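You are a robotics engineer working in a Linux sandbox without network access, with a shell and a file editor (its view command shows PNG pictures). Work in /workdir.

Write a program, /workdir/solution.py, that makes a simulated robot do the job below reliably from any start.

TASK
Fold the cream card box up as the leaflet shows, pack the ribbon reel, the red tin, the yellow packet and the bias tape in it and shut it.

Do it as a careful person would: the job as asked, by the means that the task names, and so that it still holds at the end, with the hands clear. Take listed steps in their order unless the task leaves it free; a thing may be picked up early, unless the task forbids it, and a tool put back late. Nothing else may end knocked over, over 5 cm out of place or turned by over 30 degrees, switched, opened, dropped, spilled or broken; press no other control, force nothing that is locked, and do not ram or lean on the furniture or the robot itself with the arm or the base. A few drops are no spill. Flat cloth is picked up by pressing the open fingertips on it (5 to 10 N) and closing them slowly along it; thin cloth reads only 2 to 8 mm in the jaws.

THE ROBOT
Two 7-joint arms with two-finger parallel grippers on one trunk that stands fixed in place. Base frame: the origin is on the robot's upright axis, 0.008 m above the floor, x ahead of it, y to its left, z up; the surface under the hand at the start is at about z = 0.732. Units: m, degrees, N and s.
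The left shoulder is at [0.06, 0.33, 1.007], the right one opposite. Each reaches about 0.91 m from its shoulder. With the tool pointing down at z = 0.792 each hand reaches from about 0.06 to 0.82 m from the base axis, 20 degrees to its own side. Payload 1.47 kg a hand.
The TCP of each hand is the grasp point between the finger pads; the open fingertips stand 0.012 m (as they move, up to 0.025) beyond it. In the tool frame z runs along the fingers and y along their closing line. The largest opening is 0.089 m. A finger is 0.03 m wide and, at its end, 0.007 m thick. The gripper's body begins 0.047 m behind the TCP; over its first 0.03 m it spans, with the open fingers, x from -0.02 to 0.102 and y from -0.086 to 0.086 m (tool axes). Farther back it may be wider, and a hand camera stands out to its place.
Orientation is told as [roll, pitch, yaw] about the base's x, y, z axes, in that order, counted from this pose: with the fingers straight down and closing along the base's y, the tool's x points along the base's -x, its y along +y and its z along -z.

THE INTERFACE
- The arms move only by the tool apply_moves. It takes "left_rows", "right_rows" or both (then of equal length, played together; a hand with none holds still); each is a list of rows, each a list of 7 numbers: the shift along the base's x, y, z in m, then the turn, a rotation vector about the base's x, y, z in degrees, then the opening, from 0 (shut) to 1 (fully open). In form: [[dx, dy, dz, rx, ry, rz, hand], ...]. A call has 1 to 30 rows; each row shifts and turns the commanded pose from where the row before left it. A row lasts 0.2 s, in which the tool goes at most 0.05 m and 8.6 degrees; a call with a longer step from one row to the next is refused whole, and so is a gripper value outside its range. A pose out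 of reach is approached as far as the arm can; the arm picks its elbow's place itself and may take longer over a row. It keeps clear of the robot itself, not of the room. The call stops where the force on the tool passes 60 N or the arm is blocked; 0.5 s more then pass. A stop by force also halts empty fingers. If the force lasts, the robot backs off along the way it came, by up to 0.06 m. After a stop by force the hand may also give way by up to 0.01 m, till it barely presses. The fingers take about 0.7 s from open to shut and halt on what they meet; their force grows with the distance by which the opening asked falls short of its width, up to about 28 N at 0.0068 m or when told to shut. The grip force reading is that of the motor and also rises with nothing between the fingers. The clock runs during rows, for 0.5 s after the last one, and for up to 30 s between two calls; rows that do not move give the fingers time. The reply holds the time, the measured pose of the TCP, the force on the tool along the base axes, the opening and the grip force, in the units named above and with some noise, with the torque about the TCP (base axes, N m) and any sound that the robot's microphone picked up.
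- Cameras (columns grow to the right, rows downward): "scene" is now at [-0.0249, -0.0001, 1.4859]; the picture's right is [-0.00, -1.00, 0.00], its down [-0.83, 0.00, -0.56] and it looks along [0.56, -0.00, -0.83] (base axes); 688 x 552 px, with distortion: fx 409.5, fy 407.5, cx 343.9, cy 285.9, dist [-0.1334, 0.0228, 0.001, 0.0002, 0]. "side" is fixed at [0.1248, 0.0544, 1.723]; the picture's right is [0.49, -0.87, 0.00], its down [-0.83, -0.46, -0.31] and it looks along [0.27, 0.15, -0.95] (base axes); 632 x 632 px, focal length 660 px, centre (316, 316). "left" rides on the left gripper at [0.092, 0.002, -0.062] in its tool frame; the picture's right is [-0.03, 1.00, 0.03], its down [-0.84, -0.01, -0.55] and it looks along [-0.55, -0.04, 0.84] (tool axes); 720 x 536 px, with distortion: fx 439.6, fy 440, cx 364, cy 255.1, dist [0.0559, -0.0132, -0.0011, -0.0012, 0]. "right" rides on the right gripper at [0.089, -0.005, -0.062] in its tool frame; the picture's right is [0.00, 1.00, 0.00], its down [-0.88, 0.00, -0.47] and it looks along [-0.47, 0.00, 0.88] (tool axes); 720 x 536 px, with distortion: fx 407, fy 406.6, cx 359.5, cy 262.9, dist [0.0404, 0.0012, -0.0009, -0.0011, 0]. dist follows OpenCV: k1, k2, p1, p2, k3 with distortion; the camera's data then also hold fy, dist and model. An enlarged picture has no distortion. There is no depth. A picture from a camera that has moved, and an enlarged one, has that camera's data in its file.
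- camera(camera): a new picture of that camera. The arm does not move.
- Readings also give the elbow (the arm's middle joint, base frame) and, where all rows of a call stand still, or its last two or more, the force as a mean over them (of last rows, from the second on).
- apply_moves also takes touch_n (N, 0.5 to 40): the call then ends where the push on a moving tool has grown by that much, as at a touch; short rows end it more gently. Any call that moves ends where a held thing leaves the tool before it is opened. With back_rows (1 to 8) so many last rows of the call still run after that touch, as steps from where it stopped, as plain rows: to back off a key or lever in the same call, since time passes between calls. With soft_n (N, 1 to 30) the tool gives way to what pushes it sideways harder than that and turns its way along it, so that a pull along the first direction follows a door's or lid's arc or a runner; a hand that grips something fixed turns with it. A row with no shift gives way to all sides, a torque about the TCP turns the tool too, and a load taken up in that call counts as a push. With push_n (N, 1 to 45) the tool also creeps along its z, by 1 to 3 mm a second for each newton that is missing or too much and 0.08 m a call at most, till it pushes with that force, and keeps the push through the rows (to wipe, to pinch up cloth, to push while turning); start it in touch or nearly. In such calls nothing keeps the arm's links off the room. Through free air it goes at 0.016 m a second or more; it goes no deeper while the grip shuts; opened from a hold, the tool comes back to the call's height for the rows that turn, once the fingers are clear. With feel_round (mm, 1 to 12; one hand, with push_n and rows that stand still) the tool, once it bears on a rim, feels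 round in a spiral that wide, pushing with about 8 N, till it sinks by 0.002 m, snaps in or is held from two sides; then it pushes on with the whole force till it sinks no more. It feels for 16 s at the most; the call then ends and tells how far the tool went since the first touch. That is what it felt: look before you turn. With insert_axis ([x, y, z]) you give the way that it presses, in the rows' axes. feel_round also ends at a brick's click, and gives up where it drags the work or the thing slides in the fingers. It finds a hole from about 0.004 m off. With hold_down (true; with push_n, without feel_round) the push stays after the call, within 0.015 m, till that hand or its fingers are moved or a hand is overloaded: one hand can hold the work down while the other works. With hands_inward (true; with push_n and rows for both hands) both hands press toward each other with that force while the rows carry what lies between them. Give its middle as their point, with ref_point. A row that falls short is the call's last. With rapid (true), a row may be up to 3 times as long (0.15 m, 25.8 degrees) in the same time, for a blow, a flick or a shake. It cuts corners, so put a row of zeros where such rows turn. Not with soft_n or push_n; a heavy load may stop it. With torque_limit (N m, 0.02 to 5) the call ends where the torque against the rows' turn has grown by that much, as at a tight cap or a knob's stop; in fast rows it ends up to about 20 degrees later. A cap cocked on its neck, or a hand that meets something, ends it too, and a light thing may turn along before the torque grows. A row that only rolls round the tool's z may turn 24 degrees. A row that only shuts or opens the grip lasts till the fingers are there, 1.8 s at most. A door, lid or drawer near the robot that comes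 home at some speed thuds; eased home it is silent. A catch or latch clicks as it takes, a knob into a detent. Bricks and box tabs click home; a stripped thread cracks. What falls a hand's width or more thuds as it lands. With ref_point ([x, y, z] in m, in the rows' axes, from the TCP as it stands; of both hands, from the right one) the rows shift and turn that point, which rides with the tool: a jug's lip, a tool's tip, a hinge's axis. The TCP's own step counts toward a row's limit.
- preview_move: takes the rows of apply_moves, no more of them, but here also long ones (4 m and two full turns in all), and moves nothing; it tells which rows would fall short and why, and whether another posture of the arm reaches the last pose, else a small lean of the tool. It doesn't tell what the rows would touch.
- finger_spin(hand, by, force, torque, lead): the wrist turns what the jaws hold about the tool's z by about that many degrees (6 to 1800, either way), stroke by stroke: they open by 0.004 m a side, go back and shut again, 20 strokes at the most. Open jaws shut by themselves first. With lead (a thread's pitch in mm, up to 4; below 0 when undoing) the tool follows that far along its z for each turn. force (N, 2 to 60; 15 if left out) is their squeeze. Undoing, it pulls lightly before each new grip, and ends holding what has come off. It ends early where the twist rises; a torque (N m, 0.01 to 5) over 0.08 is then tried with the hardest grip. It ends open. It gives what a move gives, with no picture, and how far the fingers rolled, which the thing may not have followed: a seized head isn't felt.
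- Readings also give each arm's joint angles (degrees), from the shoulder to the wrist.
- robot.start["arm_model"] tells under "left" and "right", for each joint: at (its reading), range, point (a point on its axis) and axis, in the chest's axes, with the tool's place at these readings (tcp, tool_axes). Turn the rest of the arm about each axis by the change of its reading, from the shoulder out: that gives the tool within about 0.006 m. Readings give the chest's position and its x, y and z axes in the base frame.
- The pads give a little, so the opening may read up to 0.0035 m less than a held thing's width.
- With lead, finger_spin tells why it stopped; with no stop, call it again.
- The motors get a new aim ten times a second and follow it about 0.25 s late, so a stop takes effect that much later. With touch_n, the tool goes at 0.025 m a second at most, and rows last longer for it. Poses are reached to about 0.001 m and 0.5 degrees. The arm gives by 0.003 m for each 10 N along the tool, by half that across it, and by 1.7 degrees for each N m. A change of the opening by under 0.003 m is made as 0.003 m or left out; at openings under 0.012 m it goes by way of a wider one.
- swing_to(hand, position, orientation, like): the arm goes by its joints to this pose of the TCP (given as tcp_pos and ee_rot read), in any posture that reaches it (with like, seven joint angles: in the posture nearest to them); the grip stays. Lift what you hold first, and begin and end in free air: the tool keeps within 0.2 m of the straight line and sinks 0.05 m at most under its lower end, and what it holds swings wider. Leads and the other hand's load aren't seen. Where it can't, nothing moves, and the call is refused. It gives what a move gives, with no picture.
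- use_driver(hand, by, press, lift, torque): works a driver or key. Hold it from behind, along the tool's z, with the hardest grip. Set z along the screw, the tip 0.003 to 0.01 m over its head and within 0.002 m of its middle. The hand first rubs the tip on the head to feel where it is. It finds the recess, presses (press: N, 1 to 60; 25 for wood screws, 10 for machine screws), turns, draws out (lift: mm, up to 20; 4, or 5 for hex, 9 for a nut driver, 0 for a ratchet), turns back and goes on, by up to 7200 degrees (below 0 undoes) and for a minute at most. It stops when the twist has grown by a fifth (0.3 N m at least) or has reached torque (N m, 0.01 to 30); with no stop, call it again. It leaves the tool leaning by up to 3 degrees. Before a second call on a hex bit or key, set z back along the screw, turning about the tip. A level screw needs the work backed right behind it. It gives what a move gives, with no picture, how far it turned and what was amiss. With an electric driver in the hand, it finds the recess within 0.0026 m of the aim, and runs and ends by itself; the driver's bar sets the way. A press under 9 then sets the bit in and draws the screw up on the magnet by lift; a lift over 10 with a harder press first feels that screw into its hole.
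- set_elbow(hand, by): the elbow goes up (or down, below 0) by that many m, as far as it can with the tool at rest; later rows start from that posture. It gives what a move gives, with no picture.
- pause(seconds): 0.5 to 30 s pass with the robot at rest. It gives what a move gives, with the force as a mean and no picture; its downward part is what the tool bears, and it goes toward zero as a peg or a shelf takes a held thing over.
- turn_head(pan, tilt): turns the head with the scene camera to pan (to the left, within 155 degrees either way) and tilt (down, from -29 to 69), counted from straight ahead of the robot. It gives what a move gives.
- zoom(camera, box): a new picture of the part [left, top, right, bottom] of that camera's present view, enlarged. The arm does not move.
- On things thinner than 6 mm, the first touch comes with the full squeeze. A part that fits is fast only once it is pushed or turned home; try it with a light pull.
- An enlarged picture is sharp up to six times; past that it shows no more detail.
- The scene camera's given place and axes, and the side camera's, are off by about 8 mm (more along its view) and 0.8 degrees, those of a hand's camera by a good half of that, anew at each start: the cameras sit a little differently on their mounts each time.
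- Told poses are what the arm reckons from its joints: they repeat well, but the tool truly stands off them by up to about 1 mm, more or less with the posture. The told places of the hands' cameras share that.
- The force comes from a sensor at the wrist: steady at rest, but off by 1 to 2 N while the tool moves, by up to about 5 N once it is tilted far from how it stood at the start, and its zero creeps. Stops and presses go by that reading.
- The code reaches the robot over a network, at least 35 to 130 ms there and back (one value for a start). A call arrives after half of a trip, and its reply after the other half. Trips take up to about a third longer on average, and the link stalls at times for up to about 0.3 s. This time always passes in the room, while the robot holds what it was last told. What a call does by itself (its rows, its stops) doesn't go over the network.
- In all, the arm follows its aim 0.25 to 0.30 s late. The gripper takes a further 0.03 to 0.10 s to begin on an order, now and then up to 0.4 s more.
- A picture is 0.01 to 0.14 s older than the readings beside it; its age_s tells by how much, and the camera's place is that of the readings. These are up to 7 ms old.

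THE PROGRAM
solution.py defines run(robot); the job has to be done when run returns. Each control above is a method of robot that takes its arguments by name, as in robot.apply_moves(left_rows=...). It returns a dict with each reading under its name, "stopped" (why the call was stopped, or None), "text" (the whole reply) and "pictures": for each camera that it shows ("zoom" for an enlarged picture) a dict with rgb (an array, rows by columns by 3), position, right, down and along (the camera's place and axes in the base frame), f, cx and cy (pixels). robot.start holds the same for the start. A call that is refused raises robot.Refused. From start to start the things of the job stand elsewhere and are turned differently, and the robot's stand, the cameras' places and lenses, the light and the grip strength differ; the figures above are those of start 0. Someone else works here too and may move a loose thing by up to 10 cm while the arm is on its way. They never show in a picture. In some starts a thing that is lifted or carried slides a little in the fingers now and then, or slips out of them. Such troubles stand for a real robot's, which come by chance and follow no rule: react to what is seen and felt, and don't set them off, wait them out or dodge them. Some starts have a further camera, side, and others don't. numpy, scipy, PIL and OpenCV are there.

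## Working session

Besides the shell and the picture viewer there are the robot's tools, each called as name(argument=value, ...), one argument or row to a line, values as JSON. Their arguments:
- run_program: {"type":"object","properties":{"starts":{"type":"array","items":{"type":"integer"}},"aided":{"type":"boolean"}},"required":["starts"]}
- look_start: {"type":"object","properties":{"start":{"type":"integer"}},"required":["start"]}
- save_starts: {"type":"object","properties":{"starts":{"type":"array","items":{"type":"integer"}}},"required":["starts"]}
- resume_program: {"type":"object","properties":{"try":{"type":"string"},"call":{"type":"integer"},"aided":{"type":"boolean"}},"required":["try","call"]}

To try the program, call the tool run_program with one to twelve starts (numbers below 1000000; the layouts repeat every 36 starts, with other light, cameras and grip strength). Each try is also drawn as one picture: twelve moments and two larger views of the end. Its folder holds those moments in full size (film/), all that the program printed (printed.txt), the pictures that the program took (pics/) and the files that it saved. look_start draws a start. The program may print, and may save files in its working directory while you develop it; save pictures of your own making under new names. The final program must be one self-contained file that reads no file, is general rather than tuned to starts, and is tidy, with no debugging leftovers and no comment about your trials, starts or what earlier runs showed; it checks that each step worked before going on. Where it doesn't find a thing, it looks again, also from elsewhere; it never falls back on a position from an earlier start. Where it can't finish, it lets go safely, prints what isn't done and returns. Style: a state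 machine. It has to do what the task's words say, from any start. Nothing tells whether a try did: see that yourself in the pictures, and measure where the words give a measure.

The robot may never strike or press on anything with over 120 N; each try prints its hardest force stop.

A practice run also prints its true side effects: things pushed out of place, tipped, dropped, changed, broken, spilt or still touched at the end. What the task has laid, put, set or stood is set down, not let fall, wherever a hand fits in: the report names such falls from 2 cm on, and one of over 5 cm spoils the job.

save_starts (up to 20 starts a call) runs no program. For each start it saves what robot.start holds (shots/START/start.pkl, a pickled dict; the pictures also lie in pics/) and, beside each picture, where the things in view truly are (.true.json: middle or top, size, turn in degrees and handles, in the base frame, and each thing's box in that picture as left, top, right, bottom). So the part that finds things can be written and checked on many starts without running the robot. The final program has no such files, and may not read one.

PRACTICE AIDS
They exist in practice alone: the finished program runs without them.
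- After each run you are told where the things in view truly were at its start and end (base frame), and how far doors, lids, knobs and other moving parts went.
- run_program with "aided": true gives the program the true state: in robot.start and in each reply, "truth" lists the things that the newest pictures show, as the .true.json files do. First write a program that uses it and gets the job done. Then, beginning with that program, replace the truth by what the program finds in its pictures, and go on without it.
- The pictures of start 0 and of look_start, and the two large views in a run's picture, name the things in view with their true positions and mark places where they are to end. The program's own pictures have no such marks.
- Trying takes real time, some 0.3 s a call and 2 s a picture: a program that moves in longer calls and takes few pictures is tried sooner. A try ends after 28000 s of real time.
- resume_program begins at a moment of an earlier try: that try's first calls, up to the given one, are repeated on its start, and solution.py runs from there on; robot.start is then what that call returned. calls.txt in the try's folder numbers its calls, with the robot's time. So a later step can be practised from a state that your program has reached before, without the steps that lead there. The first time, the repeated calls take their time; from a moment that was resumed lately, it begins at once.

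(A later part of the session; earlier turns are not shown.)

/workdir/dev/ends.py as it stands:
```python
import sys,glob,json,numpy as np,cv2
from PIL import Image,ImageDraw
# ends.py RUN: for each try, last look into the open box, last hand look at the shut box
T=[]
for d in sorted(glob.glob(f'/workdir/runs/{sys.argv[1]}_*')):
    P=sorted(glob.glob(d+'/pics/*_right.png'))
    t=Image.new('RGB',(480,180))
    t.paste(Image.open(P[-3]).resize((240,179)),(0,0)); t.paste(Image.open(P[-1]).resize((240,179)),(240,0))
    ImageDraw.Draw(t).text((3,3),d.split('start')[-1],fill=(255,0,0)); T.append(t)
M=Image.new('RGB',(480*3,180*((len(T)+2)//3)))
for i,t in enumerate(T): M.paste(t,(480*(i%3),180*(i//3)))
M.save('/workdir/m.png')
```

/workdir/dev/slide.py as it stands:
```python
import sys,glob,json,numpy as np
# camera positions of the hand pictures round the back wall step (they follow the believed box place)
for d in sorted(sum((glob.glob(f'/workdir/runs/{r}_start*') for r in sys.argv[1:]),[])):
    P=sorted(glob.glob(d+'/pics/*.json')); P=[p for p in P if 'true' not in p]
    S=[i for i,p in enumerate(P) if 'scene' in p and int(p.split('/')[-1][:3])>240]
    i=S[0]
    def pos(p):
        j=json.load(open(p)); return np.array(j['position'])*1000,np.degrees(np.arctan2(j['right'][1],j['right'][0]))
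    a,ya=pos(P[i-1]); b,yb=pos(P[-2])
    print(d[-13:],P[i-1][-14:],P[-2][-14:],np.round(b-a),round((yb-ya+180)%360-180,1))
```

run_program(
  starts=[1084,1085,1086,1087,1088,1089,1090,1091,1092,1093,1094,1095],
)

```text
start 1084: the program ran to its end; ended at 750 s after 359 calls; force stops 0; side effects: none; picture: runs/143_start1084/film.png
truly, at the start (base frame, m): cream card box middle [0.502, -0.019, 0.733], turned 2.0 degrees; ribbon reel middle [0.605, -0.275, 0.741], turned -10.0 degrees; cream card box inside top [0.502, -0.017, 0.734], turned 2.0 degrees; red tin middle [0.314, -0.262, 0.741], turned 177.0 degrees; yellow packet middle [0.453, -0.263, 0.739], turned -9.0 degrees; bias tape middle [0.384, -0.227, 0.74], turned -83.0 degrees; cream card box back wall middle [0.499, 0.089, 0.733], turned to -0.0 degrees (shut 90.0, open 0.0); cream card box left side middle [0.389, -0.022, 0.733], turned to -0.0 degrees (shut 90.0, open 0.0); cream card box left back ear middle [0.386, 0.085, 0.733], turned to 0.0 degrees (shut 90.0, open 0.0); cream card box right side middle [0.615, -0.016, 0.733], turned to -0.0 degrees (shut 90.0, open 0.0); cream card box front wall middle [0.505, -0.127, 0.733], turned to -0.0 degrees (shut 90.0, open 0.0); cream card box right back ear middle [0.612, 0.092, 0.733], turned to 0.0 degrees (shut 90.0, open 0.0); cream card box lid middle [0.496, 0.192, 0.733], turned to 0.0 degrees (shut 90.0, open 0.0); cream card box left front ear middle [0.392, -0.13, 0.733], turned to -0.0 degrees (shut 90.0, open 0.0); cream card box left lid wing middle [0.393, 0.193, 0.733], turned to 0.0 degrees (shut 90.0, open 0.0); cream card box wall top middle [0.506, -0.157, 0.733], turned to -0.0 degrees (shut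 90.0, open 0.0)
truly, at the end (base frame, m): cream card box middle [0.491, -0.017, 0.733], turned 5.0 degrees; ribbon reel middle [0.523, 0.018, 0.744], turned -5.0 degrees; cream card box inside top [0.491, -0.015, 0.734], turned 5.0 degrees; red tin middle [0.454, 0.018, 0.744], turned 168.0 degrees; yellow packet middle [0.532, -0.043, 0.742], turned -85.0 degrees; bias tape middle [0.454, -0.046, 0.743], turned -85.0 degrees
truly, parts that move: cream card box back wall turns from 90 (shut) to 0 (open) degrees: -0 at the start, -0.1 to 90.5 on the way, 87 at the end; cream card box left side turns from 90 (shut) to 0 (open) degrees: -0 at the start, -0 to 147.2 on the way, 89.4 at the end; cream card box left back ear turns from 90 (shut) to 0 (open) degrees: 0 at the start, -29.3 to 172 on the way, 89.4 at the end; cream card box right side turns from 90 (shut) to 0 (open) degrees: -0 at the start, -0 to 151.1 on the way, 90 at the end; cream card box front wall turns from 90 (shut) to 0 (open) degrees: -0 at the start, -0 to 90.7 on the way, 89.5 at the end; cream card box right back ear turns from 90 (shut) to 0 (open) degrees: 0 at the start, -44.9 to 171.1 on the way, 89.4 at the end; cream card box lid turns from 90 (shut) to 0 (open) degrees: 0 at the start, 0 to 92.8 on the way, 92.8 at the end; cream card box left front ear turns from 90 (shut) to 0 (open) degrees: -0 at the start, -29.3 to 172 on the way, 89.6 at the end
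The box is folded, packed and shut.

start 1085: the program ran to its end; ended at 732 s after 346 calls; force stops 0; side effects: none; picture: runs/143_start1085/film.png
truly, at the start (base frame, m): cream card box middle [0.464, 0.263, 0.748], turned -12.0 degrees; ribbon reel middle [0.316, -0.016, 0.757], turned 151.0 degrees; cream card box inside top [0.464, 0.265, 0.75], turned -12.0 degrees; red tin middle [0.324, -0.182, 0.755], turned 160.0 degrees; yellow packet middle [0.595, -0.064, 0.755], turned -143.0 degrees; bias tape middle [0.481, -0.071, 0.756], turned 122.0 degrees; cream card box front wall middle [0.441, 0.157, 0.748], turned to -0.0 degrees (shut 90.0, open 0.0); cream card box wall top middle [0.435, 0.128, 0.748], turned to -0.0 degrees (shut 90.0, open 0.0); cream card box inner wall middle [0.428, 0.099, 0.748], turned to -0.0 degrees (shut 90.0, open 0.0); cream card box left front ear middle [0.331, 0.182, 0.748], turned to -0.0 degrees (shut 90.0, open 0.0); cream card box left side middle [0.353, 0.287, 0.748], turned to -0.0 degrees (shut 90.0, open 0.0); cream card box right front ear middle [0.552, 0.134, 0.748], turned to -0.0 degrees (shut 90.0, open 0.0); cream card box right side middle [0.574, 0.239, 0.748], turned to -0.0 degrees (shut 90.0, open 0.0); cream card box back wall middle [0.487, 0.369, 0.748], turned to -0.0 degrees (shut 90.0, open 0.0); cream card box left back ear middle [0.376, 0.392, 0.748], turned to 0.0 degrees (shut 90.0, open 0.0); leaflet middle [0.74, 0.219, 0.879], turned -95.0 degrees
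truly, at the end (base frame, m): cream card box middle [0.453, 0.033, 0.748], turned 5.0 degrees; ribbon reel middle [0.48, 0.068, 0.76], turned 81.0 degrees; cream card box inside top [0.452, 0.035, 0.75], turned 5.0 degrees; red tin middle [0.414, 0.07, 0.758], turned 135.0 degrees; yellow packet middle [0.493, 0.005, 0.758], turned 95.0 degrees; bias tape middle [0.416, 0.004, 0.759], turned 95.0 degrees
truly, parts that move: cream card box front wall turns from 90 (shut) to 0 (open) degrees: -0 at the start, -0 to 90.6 on the way, 89.5 at the end; cream card box wall top turns from 90 (shut) to 0 (open) degrees: -0 at the start, -0 to 83.7 on the way, 81.1 at the end; cream card box inner wall turns from 90 (shut) to 0 (open) degrees: -0 at the start, -0.1 to 131.8 on the way, 98.1 at the end; cream card box left front ear turns from 90 (shut) to 0 (open) degrees: -0 at the start, -35 to 170.9 on the way, 89.6 at the end; cream card box left side turns from 90 (shut) to 0 (open) degrees: -0 at the start, -0 to 148.5 on the way, 90 at the end; cream card box right front ear turns from 90 (shut) to 0 (open) degrees: -0 at the start, -32.7 to 172 on the way, 89.6 at the end; cream card box right side turns from 90 (shut) to 0 (open) degrees: -0 at the start, -0 to 148 on the way, 90 at the end; cream card box back wall turns from 90 (shut) to 0 (open) degrees: -0 at the start, -0.1 to 90.5 on the way, 87 at the end
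The box is folded, packed and shut.

start 1086: the program ran to its end; ended at 759 s after 368 calls; force stops 0; side effects: none; picture: runs/143_start1086/film.png
truly, at the start (base frame, m): cream card box middle [0.394, 0.188, 0.741], turned -4.0 degrees; ribbon reel middle [0.331, -0.076, 0.75], turned -47.0 degrees; cream card box inside top [0.394, 0.19, 0.742], turned -4.0 degrees; red tin middle [0.33, -0.177, 0.748], turned 158.0 degrees; yellow packet middle [0.458, -0.093, 0.748], turned 175.0 degrees; bias tape middle [0.451, -0.176, 0.748], turned 94.0 degrees; cream card box back wall middle [0.401, 0.296, 0.741], turned to -0.0 degrees (shut 90.0, open 0.0); cream card box right side middle [0.507, 0.18, 0.741], turned to -0.0 degrees (shut 90.0, open 0.0); cream card box right back ear middle [0.514, 0.288, 0.741], turned to 0.0 degrees (shut 90.0, open 0.0); cream card box front wall middle [0.387, 0.08, 0.741], turned to -0.0 degrees (shut 90.0, open 0.0); cream card box left side middle [0.281, 0.196, 0.741], turned to -0.0 degrees (shut 90.0, open 0.0); cream card box left back ear middle [0.288, 0.303, 0.741], turned to 0.0 degrees (shut 90.0, open 0.0); cream card box right front ear middle [0.499, 0.073, 0.741], turned to -0.0 degrees (shut 90.0, open 0.0); cream card box wall top middle [0.385, 0.05, 0.741], turned to -0.0 degrees (shut 90.0, open 0.0); leaflet middle [0.674, 0.13, 0.872], turned -92.0 degrees; cream card box left front ear middle [0.274, 0.088, 0.741], turned to -0.0 degrees (shut 90.0, open 0.0)
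truly, at the end (base frame, m): cream card box middle [0.411, 0.046, 0.741], turned 0.0 degrees; ribbon reel middle [0.443, 0.075, 0.753], turned -92.0 degrees; cream card box inside top [0.411, 0.048, 0.742], turned 0.0 degrees; red tin middle [0.377, 0.083, 0.751], turned 128.0 degrees; yellow packet middle [0.448, 0.014, 0.751], turned 90.0 degrees; bias tape middle [0.373, 0.021, 0.751], turned 90.0 degrees; cream card box left back ear middle [0.354, 0.124, 0.768], turned to 89.5 degrees (shut 90.0, open 0.0); cream card box back wall middle [0.411, 0.129, 0.767], turned to 87.7 degrees (shut 90.0, open 0.0)
truly, parts that move: cream card box back wall turns from 90 (shut) to 0 (open) degrees: -0 at the start, -0.2 to 90.5 on the way, 87.7 at the end; cream card box right side turns from 90 (shut) to 0 (open) degrees: -0 at the start, -0 to 149.9 on the way, 89.7 at the end; cream card box right back ear turns from 90 (shut) to 0 (open) degrees: 0 at the start, -40.4 to 170.9 on the way, 89.5 at the end; cream card box front wall turns from 90 (shut) to 0 (open) degrees: -0 at the start, -0 to 90.8 on the way, 89.5 at the end; cream card box left side turns from 90 (shut) to 0 (open) degrees: -0 at the start, -0 to 150.6 on the way, 89.6 at the end; cream card box left back ear turns from 90 (shut) to 0 (open) degrees: 0 at the start, -43.5 to 172 on the way, 89.5 at the end; cream card box right front ear turns from 90 (shut) to 0 (open) degrees: -0 at the start, -40.5 to 172 on the way, 89.6 at the end; cream card box wall top turns from 90 (shut) to 0 (open) degrees: -0 at the start, -0 to 87.2 on the way, 84.8 at the end
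The box is folded, packed and shut.

start 1087: the program ran to its end; ended at 808 s after 397 calls; force stops 1, the hardest at 60 N; side effects: none; picture: runs/143_start1087/film.png
truly, at the start (base frame, m): cream card box middle [0.411, 0.047, 0.746], turned -9.0 degrees; ribbon reel middle [0.554, -0.153, 0.754], turned 48.0 degrees; cream card box inside top [0.411, 0.049, 0.748], turned -9.0 degrees; red tin middle [0.506, -0.214, 0.753], turned 31.0 degrees; yellow packet middle [0.315, -0.202, 0.753], turned 135.0 degrees; bias tape middle [0.406, -0.251, 0.753], turned 6.0 degrees; cream card box right side middle [0.522, 0.029, 0.746], turned to -0.0 degrees (shut 90.0, open 0.0); cream card box back wall middle [0.428, 0.154, 0.746], turned to -0.0 degrees (shut 90.0, open 0.0); cream card box right back ear middle [0.539, 0.135, 0.746], turned to 0.0 degrees (shut 90.0, open 0.0); cream card box front wall middle [0.393, -0.06, 0.746], turned to -0.0 degrees (shut 90.0, open 0.0); cream card box right front ear middle [0.505, -0.077, 0.746], turned to -0.0 degrees (shut 90.0, open 0.0); cream card box wall top middle [0.389, -0.089, 0.746], turned to -0.0 degrees (shut 90.0, open 0.0); cream card box left side middle [0.299, 0.065, 0.746], turned to -0.0 degrees (shut 90.0, open 0.0); cream card box inner wall middle [0.384, -0.118, 0.746], turned to -0.0 degrees (shut 90.0, open 0.0); cream card box left back ear middle [0.316, 0.172, 0.746], turned to 0.0 degrees (shut 90.0, open 0.0); cream card box left front ear middle [0.282, -0.041, 0.746], turned to -0.0 degrees (shut 90.0, open 0.0)
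truly, at the end (base frame, m): cream card box middle [0.422, 0.05, 0.746], turned 0.0 degrees; ribbon reel middle [0.454, 0.08, 0.757], turned 32.0 degrees; cream card box inside top [0.422, 0.052, 0.748], turned 0.0 degrees; red tin middle [0.387, 0.088, 0.756], turned 15.0 degrees; yellow packet middle [0.459, 0.017, 0.756], turned 90.0 degrees; bias tape middle [0.383, 0.023, 0.756], turned -90.0 degrees; cream card box left back ear middle [0.366, 0.129, 0.773], turned to 89.5 degrees (shut 90.0, open 0.0); cream card box back wall middle [0.423, 0.133, 0.773], turned to 87.7 degrees (shut 90.0, open 0.0)
truly, parts that move: cream card box right side turns from 90 (shut) to 0 (open) degrees: -0 at the start, -0 to 148.6 on the way, 89.1 at the end; cream card box back wall turns from 90 (shut) to 0 (open) degrees: -0 at the start, -0.1 to 90.5 on the way, 87.7 at the end; cream card box right back ear turns from 90 (shut) to 0 (open) degrees: 0 at the start, -35.2 to 172 on the way, 89.7 at the end; cream card box front wall turns from 90 (shut) to 0 (open) degrees: -0 at the start, -0 to 90.5 on the way, 89.5 at the end; cream card box right front ear turns from 90 (shut) to 0 (open) degrees: -0 at the start, -35.2 to 172 on the way, 89.6 at the end; cream card box wall top turns from 90 (shut) to 0 (open) degrees: -0 at the start, -0 to 86.7 on the way, 84.6 at the end; cream card box left side turns from 90 (shut) to 0 (open) degrees: -0 at the start, -0 to 152 on the way, 90.2 at the end; cream card box inner wall turns from 90 (shut) to 0 (open) degrees: -0 at the start, -0 to 119.8 on the way, 94.6 at the end
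Setback in folding up the sides: the move was stopped: stopped in row 3 (right hand): the force on the tool passed its limit at 60 N (the readings are from after the stop); the commanded pose is now the measured one.
Setback in rolling the inner wall into its slots: the right hand could not get there.
Setback in packing the items: the yellow packet is not in the fingers.
The box is folded, packed and shut.

start 1088: the program ran to its end; ended at 712 s after 337 calls; force stops 0; side effects: none; picture: runs/143_start1088/film.png
truly, at the start (base frame, m): cream card box middle [0.396, 0.174, 0.74], turned 20.0 degrees; ribbon reel middle [0.407, -0.15, 0.749], turned -112.0 degrees; cream card box inside top [0.395, 0.176, 0.742], turned 20.0 degrees; red tin middle [0.336, -0.099, 0.748], turned -46.0 degrees; yellow packet middle [0.502, -0.064, 0.747], turned 27.0 degrees; bias tape middle [0.26, -0.172, 0.747], turned -15.0 degrees; cream card box right side middle [0.502, 0.213, 0.74], turned to -0.0 degrees (shut 90.0, open 0.0); cream card box front wall middle [0.433, 0.072, 0.74], turned to -0.0 degrees (shut 90.0, open 0.0); cream card box back wall middle [0.359, 0.276, 0.74], turned to -0.0 degrees (shut 90.0, open 0.0); cream card box right front ear middle [0.539, 0.111, 0.74], turned to -0.0 degrees (shut 90.0, open 0.0); cream card box wall top middle [0.443, 0.044, 0.74], turned to -0.0 degrees (shut 90.0, open 0.0); cream card box right back ear middle [0.465, 0.314, 0.74], turned to 0.0 degrees (shut 90.0, open 0.0); cream card box left side middle [0.289, 0.136, 0.74], turned to -0.0 degrees (shut 90.0, open 0.0); cream card box inner wall middle [0.453, 0.016, 0.74], turned to -0.0 degrees (shut 90.0, open 0.0); cream card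 box left front ear middle [0.326, 0.035, 0.74], turned to -0.0 degrees (shut 90.0, open 0.0); cream card box left back ear middle [0.253, 0.237, 0.74], turned to 0.0 degrees (shut 90.0, open 0.0)
truly, at the end (base frame, m): cream card box middle [0.382, 0.052, 0.74], turned -10.0 degrees; ribbon reel middle [0.418, 0.078, 0.752], turned -151.0 degrees; cream card box inside top [0.382, 0.053, 0.742], turned -10.0 degrees; red tin middle [0.355, 0.095, 0.751], turned -100.0 degrees; yellow packet middle [0.413, 0.014, 0.75], turned -100.0 degrees; bias tape middle [0.338, 0.031, 0.75], turned -100.0 degrees; cream card box left back ear middle [0.339, 0.138, 0.767], turned to 89.5 degrees (shut 90.0, open 0.0); cream card box back wall middle [0.396, 0.133, 0.767], turned to 87.7 degrees (shut 90.0, open 0.0)
truly, parts that move: cream card box right side turns from 90 (shut) to 0 (open) degrees: -0 at the start, -0 to 151.7 on the way, 90 at the end; cream card box front wall turns from 90 (shut) to 0 (open) degrees: -0 at the start, -0 to 90.5 on the way, 89.5 at the end; cream card box back wall turns from 90 (shut) to 0 (open) degrees: -0 at the start, -0.1 to 90.5 on the way, 87.7 at the end; cream card box right front ear turns from 90 (shut) to 0 (open) degrees: -0 at the start, -47.6 to 170.7 on the way, 89.6 at the end; cream card box wall top turns from 90 (shut) to 0 (open) degrees: -0 at the start, -0 to 88.6 on the way, 86.3 at the end; cream card box right back ear turns from 90 (shut) to 0 (open) degrees: 0 at the start, -47.6 to 172 on the way, 89.5 at the end; cream card box left side turns from 90 (shut) to 0 (open) degrees: -0 at the start, -0 to 151.6 on the way, 90.3 at the end; cream card box inner wall turns from 90 (shut) to 0 (open) degrees: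 -0 at the start, -0 to 110.1 on the way, 92.9 at the end
The box is folded, packed and shut.

start 1089: the program ran to its end; ended at 702 s after 333 calls; force stops 0; side effects: none; picture: runs/143_start1089/film.png
truly, at the start (base frame, m): cream card box middle [0.403, 0.151, 0.738], turned 9.0 degrees; ribbon reel middle [0.43, -0.174, 0.747], turned -75.0 degrees; cream card box inside top [0.403, 0.153, 0.74], turned 9.0 degrees; red tin middle [0.583, -0.06, 0.747], turned -113.0 degrees; yellow packet middle [0.489, -0.13, 0.746], turned -64.0 degrees; bias tape middle [0.669, -0.028, 0.746], turned 67.0 degrees; cream card box inner wall middle [0.428, -0.014, 0.738], turned to -0.0 degrees (shut 90.0, open 0.0); cream card box wall top middle [0.424, 0.015, 0.738], turned to -0.0 degrees (shut 90.0, open 0.0); cream card box back wall middle [0.387, 0.258, 0.738], turned to -0.0 degrees (shut 90.0, open 0.0); cream card box front wall middle [0.419, 0.044, 0.738], turned to -0.0 degrees (shut 90.0, open 0.0); cream card box right side middle [0.515, 0.168, 0.738], turned to -0.0 degrees (shut 90.0, open 0.0); cream card box right back ear middle [0.499, 0.275, 0.738], turned to 0.0 degrees (shut 90.0, open 0.0); cream card box left front ear middle [0.308, 0.028, 0.738], turned to -0.0 degrees (shut 90.0, open 0.0); cream card box left side middle [0.291, 0.134, 0.738], turned to -0.0 degrees (shut 90.0, open 0.0); cream card box left back ear middle [0.275, 0.241, 0.738], turned to 0.0 degrees (shut 90.0, open 0.0); cream card box lid middle [0.371, 0.36, 0.738], turned to 0.0 degrees (shut 90.0, open 0.0)
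truly, at the end (base frame, m): cream card box middle [0.447, 0.045, 0.738], turned 4.0 degrees; ribbon reel middle [0.474, 0.076, 0.75], turned -145.0 degrees; cream card box inside top [0.446, 0.047, 0.74], turned 4.0 degrees; red tin middle [0.409, 0.079, 0.75], turned -138.0 degrees; yellow packet middle [0.485, 0.014, 0.749], turned -86.0 degrees; bias tape middle [0.411, 0.015, 0.749], turned 94.0 degrees; cream card box left back ear middle [0.383, 0.119, 0.765], turned to 89.5 degrees (shut 90.0, open 0.0)
truly, parts that move: cream card box inner wall turns from 90 (shut) to 0 (open) degrees: -0 at the start, -0 to 127.1 on the way, 98.7 at the end; cream card box wall top turns from 90 (shut) to 0 (open) degrees: -0 at the start, -0 to 84.6 on the way, 80.5 at the end; cream card box back wall turns from 90 (shut) to 0 (open) degrees: -0 at the start, -0.1 to 90.5 on the way, 87.2 at the end; cream card box front wall turns from 90 (shut) to 0 (open) degrees: -0 at the start, -0 to 90.6 on the way, 89.5 at the end; cream card box right side turns from 90 (shut) to 0 (open) degrees: -0 at the start, -0 to 149.2 on the way, 89.7 at the end; cream card box right back ear turns from 90 (shut) to 0 (open) degrees: 0 at the start, -37.5 to 172 on the way, 89.4 at the end; cream card box left front ear turns from 90 (shut) to 0 (open) degrees: -0 at the start, -37.3 to 172 on the way, 89.6 at the end; cream card box left side turns from 90 (shut) to 0 (open) degrees: -0 at the start, -0 to 149 on the way, 89.6 at the end
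Setback in shutting the lid: the holding hand is not on the box.
The box is folded, packed and shut.

start 1090: the program ran to its end; ended at 786 s after 376 calls; force stops 0; side effects: none; picture: runs/143_start1090/film.png
truly, at the start (base frame, m): cream card box middle [0.545, 0.136, 0.747], turned 18.0 degrees; ribbon reel middle [0.525, -0.153, 0.756], turned -79.0 degrees; cream card box inside top [0.545, 0.137, 0.748], turned 18.0 degrees; red tin middle [0.72, -0.007, 0.754], turned 127.0 degrees; yellow packet middle [0.461, -0.083, 0.754], turned 128.0 degrees; bias tape middle [0.592, -0.175, 0.755], turned -145.0 degrees; cream card box left back ear middle [0.404, 0.202, 0.747], turned to 0.0 degrees (shut 90.0, open 0.0); cream card box left front ear middle [0.472, -0.002, 0.747], turned to -0.0 degrees (shut 90.0, open 0.0); cream card box back wall middle [0.511, 0.238, 0.747], turned to -0.0 degrees (shut 90.0, open 0.0); cream card box left lid wing middle [0.381, 0.307, 0.747], turned to 0.0 degrees (shut 90.0, open 0.0); cream card box left side middle [0.438, 0.1, 0.747], turned to -0.0 degrees (shut 90.0, open 0.0); cream card box lid middle [0.479, 0.336, 0.747], turned to 0.0 degrees (shut 90.0, open 0.0); cream card box inner wall middle [0.598, -0.023, 0.747], turned to -0.0 degrees (shut 90.0, open 0.0); cream card box wall top middle [0.589, 0.005, 0.747], turned to -0.0 degrees (shut 90.0, open 0.0); cream card box front wall middle [0.58, 0.033, 0.747], turned to -0.0 degrees (shut 90.0, open 0.0); cream card box right back ear middle [0.619, 0.273, 0.747], turned to 0.0 degrees (shut 90.0, open 0.0)
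truly, at the end (base frame, m): cream card box middle [0.465, 0.02, 0.747], turned 6.0 degrees; ribbon reel middle [0.492, 0.054, 0.759], turned -118.0 degrees; cream card box inside top [0.465, 0.021, 0.748], turned 6.0 degrees; red tin middle [0.427, 0.056, 0.757], turned 119.0 degrees; yellow packet middle [0.506, -0.008, 0.757], turned 96.0 degrees; bias tape middle [0.43, -0.01, 0.758], turned 96.0 degrees
truly, parts that move: cream card box left back ear turns from 90 (shut) to 0 (open) degrees: 0 at the start, -27.9 to 172 on the way, 89.5 at the end; cream card box left front ear turns from 90 (shut) to 0 (open) degrees: -0 at the start, -27.9 to 172 on the way, 89.6 at the end; cream card box back wall turns from 90 (shut) to 0 (open) degrees: -0 at the start, -0.1 to 90.5 on the way, 87.2 at the end; cream card box left lid wing turns from 90 (shut) to 0 (open) degrees: 0 at the start, 0 to 154.1 on the way, 91.3 at the end; cream card box left side turns from 90 (shut) to 0 (open) degrees: -0 at the start, -0 to 146.8 on the way, 90 at the end; cream card box lid turns from 90 (shut) to 0 (open) degrees: 0 at the start, 0 to 93.3 on the way, 93.3 at the end; cream card box inner wall turns from 90 (shut) to 0 (open) degrees: -0 at the start, -0 to 132.8 on the way, 93.7 at the end; cream card box wall top turns from 90 (shut) to 0 (open) degrees: -0 at the start, -0 to 88.4 on the way, 85.5 at the end
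Setback in laying the blank within reach: the fingers met something beside the yellow packet.
The box is folded, packed and shut.

start 1091: the program ran to its end; ended at 759 s after 346 calls; force stops 0; side effects: none; picture: runs/143_start1091/film.png
truly, at the start (base frame, m): cream card box middle [0.48, 0.096, 0.751], turned 33.0 degrees; ribbon reel middle [0.357, -0.079, 0.76], turned -11.0 degrees; cream card box inside top [0.48, 0.098, 0.753], turned 33.0 degrees; red tin middle [0.463, -0.21, 0.759], turned -109.0 degrees; yellow packet middle [0.689, -0.202, 0.759], turned 84.0 degrees; bias tape middle [0.55, -0.136, 0.759], turned -163.0 degrees; cream card box back wall middle [0.422, 0.187, 0.751], turned to -0.0 degrees (shut 90.0, open 0.0); cream card box left back ear middle [0.327, 0.126, 0.751], turned to 0.0 degrees (shut 90.0, open 0.0); cream card box right back ear middle [0.518, 0.248, 0.751], turned to 0.0 degrees (shut 90.0, open 0.0); cream card box left side middle [0.385, 0.035, 0.751], turned to -0.0 degrees (shut 90.0, open 0.0); cream card box right side middle [0.576, 0.157, 0.751], turned to -0.0 degrees (shut 90.0, open 0.0); cream card box lid middle [0.367, 0.274, 0.751], turned to 0.0 degrees (shut 90.0, open 0.0); cream card box left lid wing middle [0.279, 0.222, 0.751], turned to 0.0 degrees (shut 90.0, open 0.0); cream card box front wall middle [0.539, 0.005, 0.751], turned to -0.0 degrees (shut 90.0, open 0.0); cream card box right lid wing middle [0.451, 0.332, 0.751], turned to 0.0 degrees (shut 90.0, open 0.0); cream card box left front ear middle [0.443, -0.055, 0.751], turned to -0.0 degrees (shut 90.0, open 0.0)
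truly, at the end (base frame, m): cream card box middle [0.492, 0.007, 0.751], turned 5.0 degrees; ribbon reel middle [0.519, 0.038, 0.763], turned -81.0 degrees; cream card box inside top [0.491, 0.009, 0.753], turned 5.0 degrees; red tin middle [0.454, 0.04, 0.762], turned -119.0 degrees; yellow packet middle [0.532, -0.022, 0.762], turned 95.0 degrees; bias tape middle [0.455, -0.027, 0.762], turned 95.0 degrees
truly, parts that move: cream card box back wall turns from 90 (shut) to 0 (open) degrees: -0 at the start, -0.1 to 90.5 on the way, 87.1 at the end; cream card box left back ear turns from 90 (shut) to 0 (open) degrees: 0 at the start, -30.8 to 171.4 on the way, 89.4 at the end; cream card box right back ear turns from 90 (shut) to 0 (open) degrees: 0 at the start, -46.8 to 172 on the way, 89.4 at the end; cream card box left side turns from 90 (shut) to 0 (open) degrees: -0 at the start, -0 to 147.5 on the way, 89.8 at the end; cream card box right side turns from 90 (shut) to 0 (open) degrees: -0 at the start, -0 to 151.6 on the way, 90 at the end; cream card box lid turns from 90 (shut) to 0 (open) degrees: 0 at the start, 0 to 93 on the way, 93 at the end; cream card box left lid wing turns from 90 (shut) to 0 (open) degrees: 0 at the start, 0 to 154.6 on the way, 91.1 at the end; cream card box front wall turns from 90 (shut) to 0 (open) degrees: -0 at the start, -0 to 90.8 on the way, 89.5 at the end
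The box is folded, packed and shut.

start 1092: the program ran to its end; ended at 705 s after 336 calls; force stops 0; side effects: none; picture: runs/143_start1092/film.png
truly, at the start (base frame, m): cream card box middle [0.416, 0.115, 0.733], turned -1.0 degrees; ribbon reel middle [0.551, -0.164, 0.741], turned -68.0 degrees; cream card box inside top [0.416, 0.117, 0.734], turned -1.0 degrees; red tin middle [0.431, -0.237, 0.74], turned -45.0 degrees; yellow packet middle [0.578, -0.232, 0.74], turned -11.0 degrees; bias tape middle [0.377, -0.128, 0.74], turned 127.0 degrees; cream card box right side middle [0.529, 0.113, 0.733], turned to -0.0 degrees (shut 90.0, open 0.0); cream card box right front ear middle [0.527, 0.006, 0.733], turned to -0.0 degrees (shut 90.0, open 0.0); cream card box front wall middle [0.414, 0.007, 0.733], turned to -0.0 degrees (shut 90.0, open 0.0); leaflet middle [0.707, 0.089, 0.864], turned -92.0 degrees; cream card box wall top middle [0.413, -0.023, 0.733], turned to -0.0 degrees (shut 90.0, open 0.0); cream card box right back ear middle [0.531, 0.221, 0.733], turned to 0.0 degrees (shut 90.0, open 0.0); cream card box inner wall middle [0.413, -0.052, 0.733], turned to -0.0 degrees (shut 90.0, open 0.0); cream card box back wall middle [0.418, 0.224, 0.733], turned to -0.0 degrees (shut 90.0, open 0.0); cream card box left side middle [0.303, 0.118, 0.733], turned to -0.0 degrees (shut 90.0, open 0.0); cream card box left front ear middle [0.301, 0.01, 0.733], turned to -0.0 degrees (shut 90.0, open 0.0)
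truly, at the end (base frame, m): cream card box middle [0.434, 0.043, 0.733], turned 6.0 degrees; ribbon reel middle [0.46, 0.076, 0.744], turned -77.0 degrees; cream card box inside top [0.434, 0.045, 0.734], turned 6.0 degrees; red tin middle [0.394, 0.077, 0.743], turned -53.0 degrees; yellow packet middle [0.473, 0.016, 0.743], turned -84.0 degrees; bias tape middle [0.395, 0.012, 0.743], turned 97.0 degrees; cream card box left back ear middle [0.368, 0.115, 0.759], turned to 89.5 degrees (shut 90.0, open 0.0)
truly, parts that move: cream card box right side turns from 90 (shut) to 0 (open) degrees: -0 at the start, -0 to 147.2 on the way, 90 at the end; cream card box right front ear turns from 90 (shut) to 0 (open) degrees: -0 at the start, -29.2 to 172 on the way, 89.6 at the end; cream card box front wall turns from 90 (shut) to 0 (open) degrees: -0 at the start, -0 to 90.6 on the way, 89.5 at the end; cream card box wall top turns from 90 (shut) to 0 (open) degrees: -0 at the start, -0.4 to 85.9 on the way, 82.6 at the end; cream card box right back ear turns from 90 (shut) to 0 (open) degrees: 0 at the start, -29.1 to 172 on the way, 92 at the end; cream card box inner wall turns from 90 (shut) to 0 (open) degrees: -0 at the start, -0 to 133.1 on the way, 96.6 at the end; cream card box back wall turns from 90 (shut) to 0 (open) degrees: -0 at the start, -0.1 to 90.6 on the way, 87.3 at the end; cream card box left side turns from 90 (shut) to 0 (open) degrees: -0 at the start, -0 to 147 on the way, 90 at the end
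The box is folded, packed and shut.

start 1093: the program ran to its end; ended at 828 s after 405 calls; force stops 0; side effects: none; picture: runs/143_start1093/film.png
truly, at the start (base frame, m): cream card box middle [0.578, 0.169, 0.751], turned 0.0 degrees; ribbon reel middle [0.514, -0.053, 0.759], turned 133.0 degrees; cream card box inside top [0.578, 0.17, 0.752], turned 0.0 degrees; red tin middle [0.542, -0.157, 0.758], turned -121.0 degrees; yellow packet middle [0.651, -0.151, 0.757], turned 148.0 degrees; bias tape middle [0.764, -0.071, 0.758], turned -150.0 degrees; cream card box left side middle [0.465, 0.168, 0.751], turned to -0.0 degrees (shut 90.0, open 0.0); cream card box left front ear middle [0.465, 0.061, 0.751], turned to -0.0 degrees (shut 90.0, open 0.0); cream card box left back ear middle [0.464, 0.276, 0.751], turned to 0.0 degrees (shut 90.0, open 0.0); cream card box inner wall middle [0.579, 0.001, 0.751], turned to -0.0 degrees (shut 90.0, open 0.0); cream card box front wall middle [0.578, 0.06, 0.751], turned to -0.0 degrees (shut 90.0, open 0.0); cream card box back wall middle [0.577, 0.277, 0.751], turned to -0.0 degrees (shut 90.0, open 0.0); cream card box wall top middle [0.578, 0.031, 0.751], turned to -0.0 degrees (shut 90.0, open 0.0); cream card box left lid wing middle [0.474, 0.383, 0.751], turned to 0.0 degrees (shut 90.0, open 0.0); cream card box right side middle [0.691, 0.169, 0.751], turned to -0.0 degrees (shut 90.0, open 0.0); cream card box lid middle [0.577, 0.38, 0.751], turned to 0.0 degrees (shut 90.0, open 0.0)
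truly, at the end (base frame, m): cream card box middle [0.541, -0.049, 0.751], turned 6.0 degrees; ribbon reel middle [0.571, -0.013, 0.762], turned 124.0 degrees; cream card box inside top [0.541, -0.047, 0.752], turned 6.0 degrees; red tin middle [0.504, -0.012, 0.761], turned -129.0 degrees; yellow packet middle [0.583, -0.074, 0.76], turned 96.0 degrees; bias tape middle [0.507, -0.077, 0.761], turned -84.0 degrees
truly, parts that move: cream card box left side turns from 90 (shut) to 0 (open) degrees: -0 at the start, -0.3 to 151.8 on the way, 90.1 at the end; cream card box left front ear turns from 90 (shut) to 0 (open) degrees: -0 at the start, -48 to 169.9 on the way, 89.6 at the end; cream card box left back ear turns from 90 (shut) to 0 (open) degrees: 0 at the start, -48 to 170.8 on the way, 89.4 at the end; cream card box inner wall turns from 90 (shut) to 0 (open) degrees: -0 at the start, -0 to 115.4 on the way, 93.7 at the end; cream card box front wall turns from 90 (shut) to 0 (open) degrees: -0 at the start, -0 to 90.8 on the way, 89.5 at the end; cream card box back wall turns from 90 (shut) to 0 (open) degrees: -0 at the start, -0.1 to 90.5 on the way, 87 at the end; cream card box wall top turns from 90 (shut) to 0 (open) degrees: -0 at the start, -0 to 88.7 on the way, 85.5 at the end; cream card box left lid wing turns from 90 (shut) to 0 (open) degrees: 0 at the start, 0 to 156.9 on the way, 92.2 at the end
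The box is folded, packed and shut.

start 1094: the program ran to its end; ended at 746 s after 365 calls; force stops 0; side effects: none; picture: runs/143_start1094/film.png
truly, at the start (base frame, m): cream card box middle [0.379, 0.04, 0.745], turned -4.0 degrees; ribbon reel middle [0.339, -0.177, 0.754], turned -12.0 degrees; cream card box inside top [0.379, 0.042, 0.747], turned -4.0 degrees; red tin middle [0.275, -0.179, 0.752], turned 4.0 degrees; yellow packet middle [0.422, -0.215, 0.752], turned 149.0 degrees; bias tape middle [0.573, 0.026, 0.753], turned 80.0 degrees; cream card box back wall middle [0.387, 0.148, 0.745], turned to -0.0 degrees (shut 90.0, open 0.0); cream card box right back ear middle [0.5, 0.139, 0.745], turned to 0.0 degrees (shut 90.0, open 0.0); cream card box right side middle [0.492, 0.032, 0.745], turned to -0.0 degrees (shut 90.0, open 0.0); cream card box right lid wing middle [0.497, 0.247, 0.745], turned to 0.0 degrees (shut 90.0, open 0.0); cream card box lid middle [0.394, 0.251, 0.745], turned to 0.0 degrees (shut 90.0, open 0.0); cream card box inner wall middle [0.367, -0.127, 0.745], turned to -0.0 degrees (shut 90.0, open 0.0); cream card box left back ear middle [0.274, 0.156, 0.745], turned to 0.0 degrees (shut 90.0, open 0.0); cream card box wall top middle [0.369, -0.098, 0.745], turned to -0.0 degrees (shut 90.0, open 0.0); cream card box left lid wing middle [0.292, 0.262, 0.745], turned to 0.0 degrees (shut 90.0, open 0.0); cream card box left side middle [0.266, 0.048, 0.745], turned to -0.0 degrees (shut 90.0, open 0.0)
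truly, at the end (base frame, m): cream card box middle [0.412, 0.001, 0.745], turned 5.0 degrees; ribbon reel middle [0.439, 0.033, 0.757], turned -22.0 degrees; cream card box inside top [0.412, 0.002, 0.747], turned 5.0 degrees; red tin middle [0.374, 0.037, 0.755], turned 9.0 degrees; yellow packet middle [0.453, -0.027, 0.755], turned 95.0 degrees; bias tape middle [0.375, -0.029, 0.756], turned 94.0 degrees
truly, parts that move: cream card box back wall turns from 90 (shut) to 0 (open) degrees: -0 at the start, -0.1 to 90.5 on the way, 87.1 at the end; cream card box right back ear turns from 90 (shut) to 0 (open) degrees: 0 at the start, -54.1 to 171.5 on the way, 89.5 at the end; cream card box right side turns from 90 (shut) to 0 (open) degrees: -0 at the start, -0 to 153.5 on the way, 91.2 at the end; cream card box right lid wing turns from 90 (shut) to 0 (open) degrees: 0 at the start, 0 to 153.3 on the way, 90.6 at the end; cream card box lid turns from 90 (shut) to 0 (open) degrees: 0 at the start, 0 to 93.2 on the way, 93.2 at the end; cream card box inner wall turns from 90 (shut) to 0 (open) degrees: -0 at the start, -0 to 122.6 on the way, 93.5 at the end; cream card box left back ear turns from 90 (shut) to 0 (open) degrees: 0 at the start, -59.2 to 172 on the way, 89.5 at the end; cream card box wall top turns from 90 (shut) to 0 (open) degrees: -0 at the start, -0 to 88.6 on the way, 85.7 at the end
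The box is folded, packed and shut.

start 1095: the program ran to its end; ended at 796 s after 360 calls; force stops 0; side effects: none; picture: runs/143_start1095/film.png
truly, at the start (base frame, m): cream card box middle [0.582, 0.198, 0.732], turned -53.0 degrees; ribbon reel middle [0.544, -0.199, 0.74], turned 164.0 degrees; cream card box inside top [0.584, 0.199, 0.733], turned -53.0 degrees; red tin middle [0.499, -0.072, 0.739], turned -31.0 degrees; yellow packet middle [0.357, -0.051, 0.739], turned 69.0 degrees; bias tape middle [0.399, -0.133, 0.739], turned -180.0 degrees; cream card box left front ear middle [0.428, 0.223, 0.732], turned to -0.0 degrees (shut 90.0, open 0.0); cream card box wall top middle [0.472, 0.115, 0.732], turned to -0.0 degrees (shut 90.0, open 0.0); cream card box front wall middle [0.496, 0.133, 0.732], turned to -0.0 degrees (shut 90.0, open 0.0); cream card box inner wall middle [0.449, 0.097, 0.732], turned to -0.0 degrees (shut 90.0, open 0.0); cream card box left side middle [0.514, 0.288, 0.732], turned to -0.0 degrees (shut 90.0, open 0.0); cream card box right front ear middle [0.565, 0.043, 0.732], turned to -0.0 degrees (shut 90.0, open 0.0); cream card box left back ear middle [0.6, 0.353, 0.732], turned to 0.0 degrees (shut 90.0, open 0.0); cream card box right side middle [0.651, 0.108, 0.732], turned to -0.0 degrees (shut 90.0, open 0.0); cream card box back wall middle [0.669, 0.263, 0.732], turned to -0.0 degrees (shut 90.0, open 0.0); cream card box right back ear middle [0.736, 0.173, 0.732], turned to 0.0 degrees (shut 90.0, open 0.0)
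truly, at the end (base frame, m): cream card box middle [0.547, -0.053, 0.732], turned 6.0 degrees; ribbon reel middle [0.571, -0.015, 0.743], turned 156.0 degrees; cream card box inside top [0.546, -0.051, 0.733], turned 6.0 degrees; red tin middle [0.508, -0.018, 0.742], turned -38.0 degrees; yellow packet middle [0.587, -0.079, 0.742], turned 97.0 degrees; bias tape middle [0.511, -0.085, 0.742], turned 97.0 degrees
truly, parts that move: cream card box left front ear turns from 90 (shut) to 0 (open) degrees: -0 at the start, -27.9 to 172 on the way, 89.6 at the end; cream card box wall top turns from 90 (shut) to 0 (open) degrees: -0 at the start, -0 to 88.3 on the way, 86.4 at the end; cream card box front wall turns from 90 (shut) to 0 (open) degrees: -0 at the start, -0 to 90.5 on the way, 89.5 at the end; cream card box inner wall turns from 90 (shut) to 0 (open) degrees: -0 at the start, -0 to 113.9 on the way, 92.8 at the end; cream card box left side turns from 90 (shut) to 0 (open) degrees: -0 at the start, -0 to 146.8 on the way, 89.5 at the end; cream card box right front ear turns from 90 (shut) to 0 (open) degrees: -0 at the start, -52.7 to 172 on the way, 89.6 at the end; cream card box left back ear turns from 90 (shut) to 0 (open) degrees: 0 at the start, -27.9 to 172 on the way, 90.3 at the end; cream card box right side turns from 90 (shut) to 0 (open) degrees: -0 at the start, -0 to 153.3 on the way, 90.3 at the end
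The box is folded, packed and shut.
```

```bash
cd /workdir
python3 dev/slide.py 143; python3 dev/leafmove.py '14[23]_*'; python3 dev/ends.py '14[23]'; for s in 1087 1089 1090; do echo $s; ls runs/143_start$s/pics | grep png | sed 's/.png//;s/_right/r/;s/_left/l/' | tr '\n' ' '; echo; done; sed -n '/    def shut/,/    def astride/p;/    def inner_wall/,/    def place_tray/p' src/f_job.py
```

```text
143_start1084 292_right.json 384_right.json [ 1. -1. -1.] -0.4
143_start1085 275_right.json 369_right.json [ 1. -1.  0.] 0.2
143_start1086 296_right.json 390_right.json [-0.  1.  0.] 0.1
143_start1087 300_right.json 422_right.json [ 6.  3. -0.] 0.6
143_start1088 265_right.json 359_right.json [2. 1. 0.] 0.3
143_start1089 244_right.json 355_right.json [3. 4. 1.] -0.2
143_start1090 310_right.json 403_right.json [4. 3. 1.] 0.4
143_start1091 278_right.json 371_right.json [ 5.  5. -1.] 0.3
143_start1092 267_right.json 360_right.json [ 4.  2. -1.] 0.4
143_start1093 319_right.json 432_right.json [ 2.  2. -1.] 0.3
143_start1094 295_right.json 389_right.json [4. 1. 0.] 0.3
143_start1095 288_right.json 383_right.json [ 3.  1. -1.] 0.9
1079:0.1 1084:0.2 1085:0.2 1086:0.2 1087:0.2 1088:0.1 1089:0.2 1090:0.1 1091:0.1 1092:0.1 1093:0.2 1094:0.2 1095:2.9
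1087
000l 000r 000_scene 000_side 004_scene 005_zoom 015r 019l 023l 027l 042l 046l 053l 074l 092_scene 097l 105l 123l 137l 148l 153r 162r 173r 183r 203_scene 205r 212r 235l 241l 258l 275l 278l 284l 300r 326_scene 328r 331r 334r 346r 349r 352r 363r 366r 369r 386_scene 389r 392r 395r 404r 407r 410r 420r 422r 444r 
1089
000l 000r 000_scene 000_side 004_scene 005_zoom 015r 018l 022l 026l 034l 056l 075l 087l 099l 104r 112r 126r 137r 168r 176r 178l 185l 202l 218l 222l 228l 244r 271_scene 273r 276r 279r 289r 292r 295r 304r 308r 311r 320r 323r 326r 336r 338r 353_scene 355r 377r 
1090
000l 000r 000_scene 000_side 004_scene 005_zoom 016r 018l 023l 029r 033r 047r 050r 059_scene 064r 067r 081l 096l 099l 108l 126l 146l 157l 167l 173r 180r 191r 201r 234r 243r 245l 252l 269l 285l 288l 295l 310r 335_scene 338r 341r 344r 353r 357r 360r 369r 372r 375r 385r 388r 391r 401r 403r 424r 
    def inner_wall(self):
        self.hold_for_front()
        if self.bench.folds["inner"] < 45:
            self.roll_wall()
            self.latch_wall(NEAR)
        elif self.arms.clicks < TABS:
            self.roll_wall_again()
            self.latch_wall(FAR)
        self.withdraw(LEFT, 200)
        return State.PLACE_TRAY

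    def low_finger(self, v, height, push=0, press=0, side=NEAR):
        """Pose of the open right hand, canted to one side so that its other finger clears the walls."""
        finger = Tip(self.box, 9 * side - 90, OPEN, 32 * heading(90 - 81 * side), -48 * side)
        return self.against(RIGHT, finger.at((8 * side, v, height)), (0, push, press))

    def roll_wall(self):
        """Push the front wall upright, fold its rim, and roll its inner part down behind the ears."""
        def rolling(edge, rim, inner, lever):
            """The fingertip's back or front edge on the inner wall, with the creases at these angles."""
            slope, force = rim + inner, CREASE_TORQUE / (lever + 5)
            return self.low_finger(-81.5 + 6.7 * sin(rim) + lever * sin(slope) - 1.5 * cos(slope) - 15 * edge,
                                   56.6 + 6.7 * cos(rim) + lever * cos(slope) + 1.5 * sin(slope),
                                   -force * cos(slope - 15), force * sin(slope - 15))

        self.travel(RIGHT, self.low_finger(-220, 28))
        self.arms.move(RIGHT, [self.low_finger(-98 - 90 * cos(a), 3 + 90 * sin(a)) for a in range(20, 71, 10)]
                       + [self.low_finger(-98, 84)] + [rolling(BACK, a, 48, 16) for a in (15, 25, 35)],
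                       pace=10, settle=2)
        if np.linalg.norm(self.force(RIGHT)) < 1.5:
            raise Setback("the finger missed the wall")
        self.bench.folds.update(front=45, rim=10, inner=25)
        self.arms.move(RIGHT, [rolling(BACK, 38, 52, 16), rolling(FRONT, 40, 52, 14)]
                       + [rolling(FRONT, *step) for step in np.linspace((42, 58, 43), (50, 116, 40), 7)], pace=4)

    def roll_wall_again(self):
        """Worked creases are limp, so one finger holds the wall upright while the other rolls."""
        def straddle(heel, toe):
            gap = np.subtract(toe, heel)
            return Tip(self.box, 0, span(gap), bearing(gap) * heading(-90)).at((0, *(heel + gap / 2)))

        def pivot(angle):
            lean = np.interp(angle, (30, 54), (0, 32)) * heading(90 - angle)
            return Tip(self.box, -angle, OPEN, lean, -48).at((angle / 10, 12 * sin(angle) - 73, 20))

        heels = [(-146, 22), (-140, 8)] + [(-83 - 44 * cos(a), 44 * sin(a)) for a in range(15, 91, 15)]
        path = [straddle(heel, heel + OPEN * heading(32)[:2]) for heel in heels]
        self.travel(RIGHT, path[0])
        self.brace(LEFT, (0, -7, 42))
        self.arms.move(RIGHT, path + [straddle((-83, 36), (-44, 62))], pace=5, settle=4)
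        self.arms.move(RIGHT, [straddle((-83, 40 - slope / 10), (-77 + 36 * sin(slope), 57 + 36 * cos(slope)))
                               for slope in range(100, 166, 5)], settle=2)
        self.arms.move(RIGHT, [straddle((-73 - opening, 22), (-73, 22)) for opening in range(12, 89, 5)]
                       + [pivot(angle) for angle in range(0, 82, 6)])

    def latch_wall(self, side):
        """Keep the inner wall in with the low finger and press the rim with the other, till both tabs click."""
        def bear_on(*steps, settle):
            self.arms.move(RIGHT, [self.low_finger(-60, *step, side) for step in steps], pace=2, settle=settle)

        self.brace(LEFT, (0, -7, 38))
        bear_on((20, 9, 0), settle=2)
        if self.force(RIGHT)[1] < 1.5:
            raise Setback("the inner wall got away from the finger")
        self.bench.folds.update(front=51, rim=38, inner=66)
        if self.force(RIGHT)[2] > 12:
            raise Setback("the inner wall is caught on a side")
        bear_on((20, max(9, 22 - self.force(RIGHT)[1]), 0), settle=2)
        bear_on((13, 11, 0), settle=3)
        for push in (13, 15, 17):
            if self.arms.clicks < TABS:
                bear_on((9, push, 7), settle=3)
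                bear_on((8, push - 1, 30), (7, push - 4, 42), settle=10)
        self.arms.move(RIGHT, [self.low_finger(v, height, side=side)
                               for v, height in ((-59, 9), (-55, 20), (-50, 70))], pace=5)
        if self.arms.clicks < TABS:
            raise Setback("the tabs did not click into their slots")
        self.bench.folds.update(front=90, rim=90, inner=90)

    def place_tray(self):
    def shut(self):
        """The left hand tips the lid over and lowers it while the right tucks the flap in."""
        self.hold_rim()
        self.tip_lid()
        self.tuck_flap()
        self.press_lid()
        if self.bench.measure_items(self.bench.view_over(RIGHT, -60)):
            raise Setback("the lid sprang open")
        for hand in HANDS:
            self.arms.stand_aside(hand)
        return State.DONE

    def hold_rim(self):
        """Hold the box by the front wall's narrow rim; where the fingers slide off, aim the other way."""
        self.bench.locate(RIGHT, -130)
        for _ in range(3):
            self.hold(RIGHT, self.rim, RIM_LEAN, RIM_LOAD, WALL_TOP)
            if abs(self.off_seat(RIGHT)[2]) < 2.5:
                self.brace(RIGHT, RIM_LOAD * UP)
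            if abs(self.off_seat(RIGHT)[2]) < 2.5:
                return
            slid = self.box.point(self.off_seat(RIGHT))
            self.unload(RIGHT)
            self.bench.locate(RIGHT, -130)
            self.rim -= 2.5 * np.sign(self.box.local(slid)[1])
        raise Setback("the fingers slide off the front wall")

    def astride(self, lean, v=89, height=44):
```

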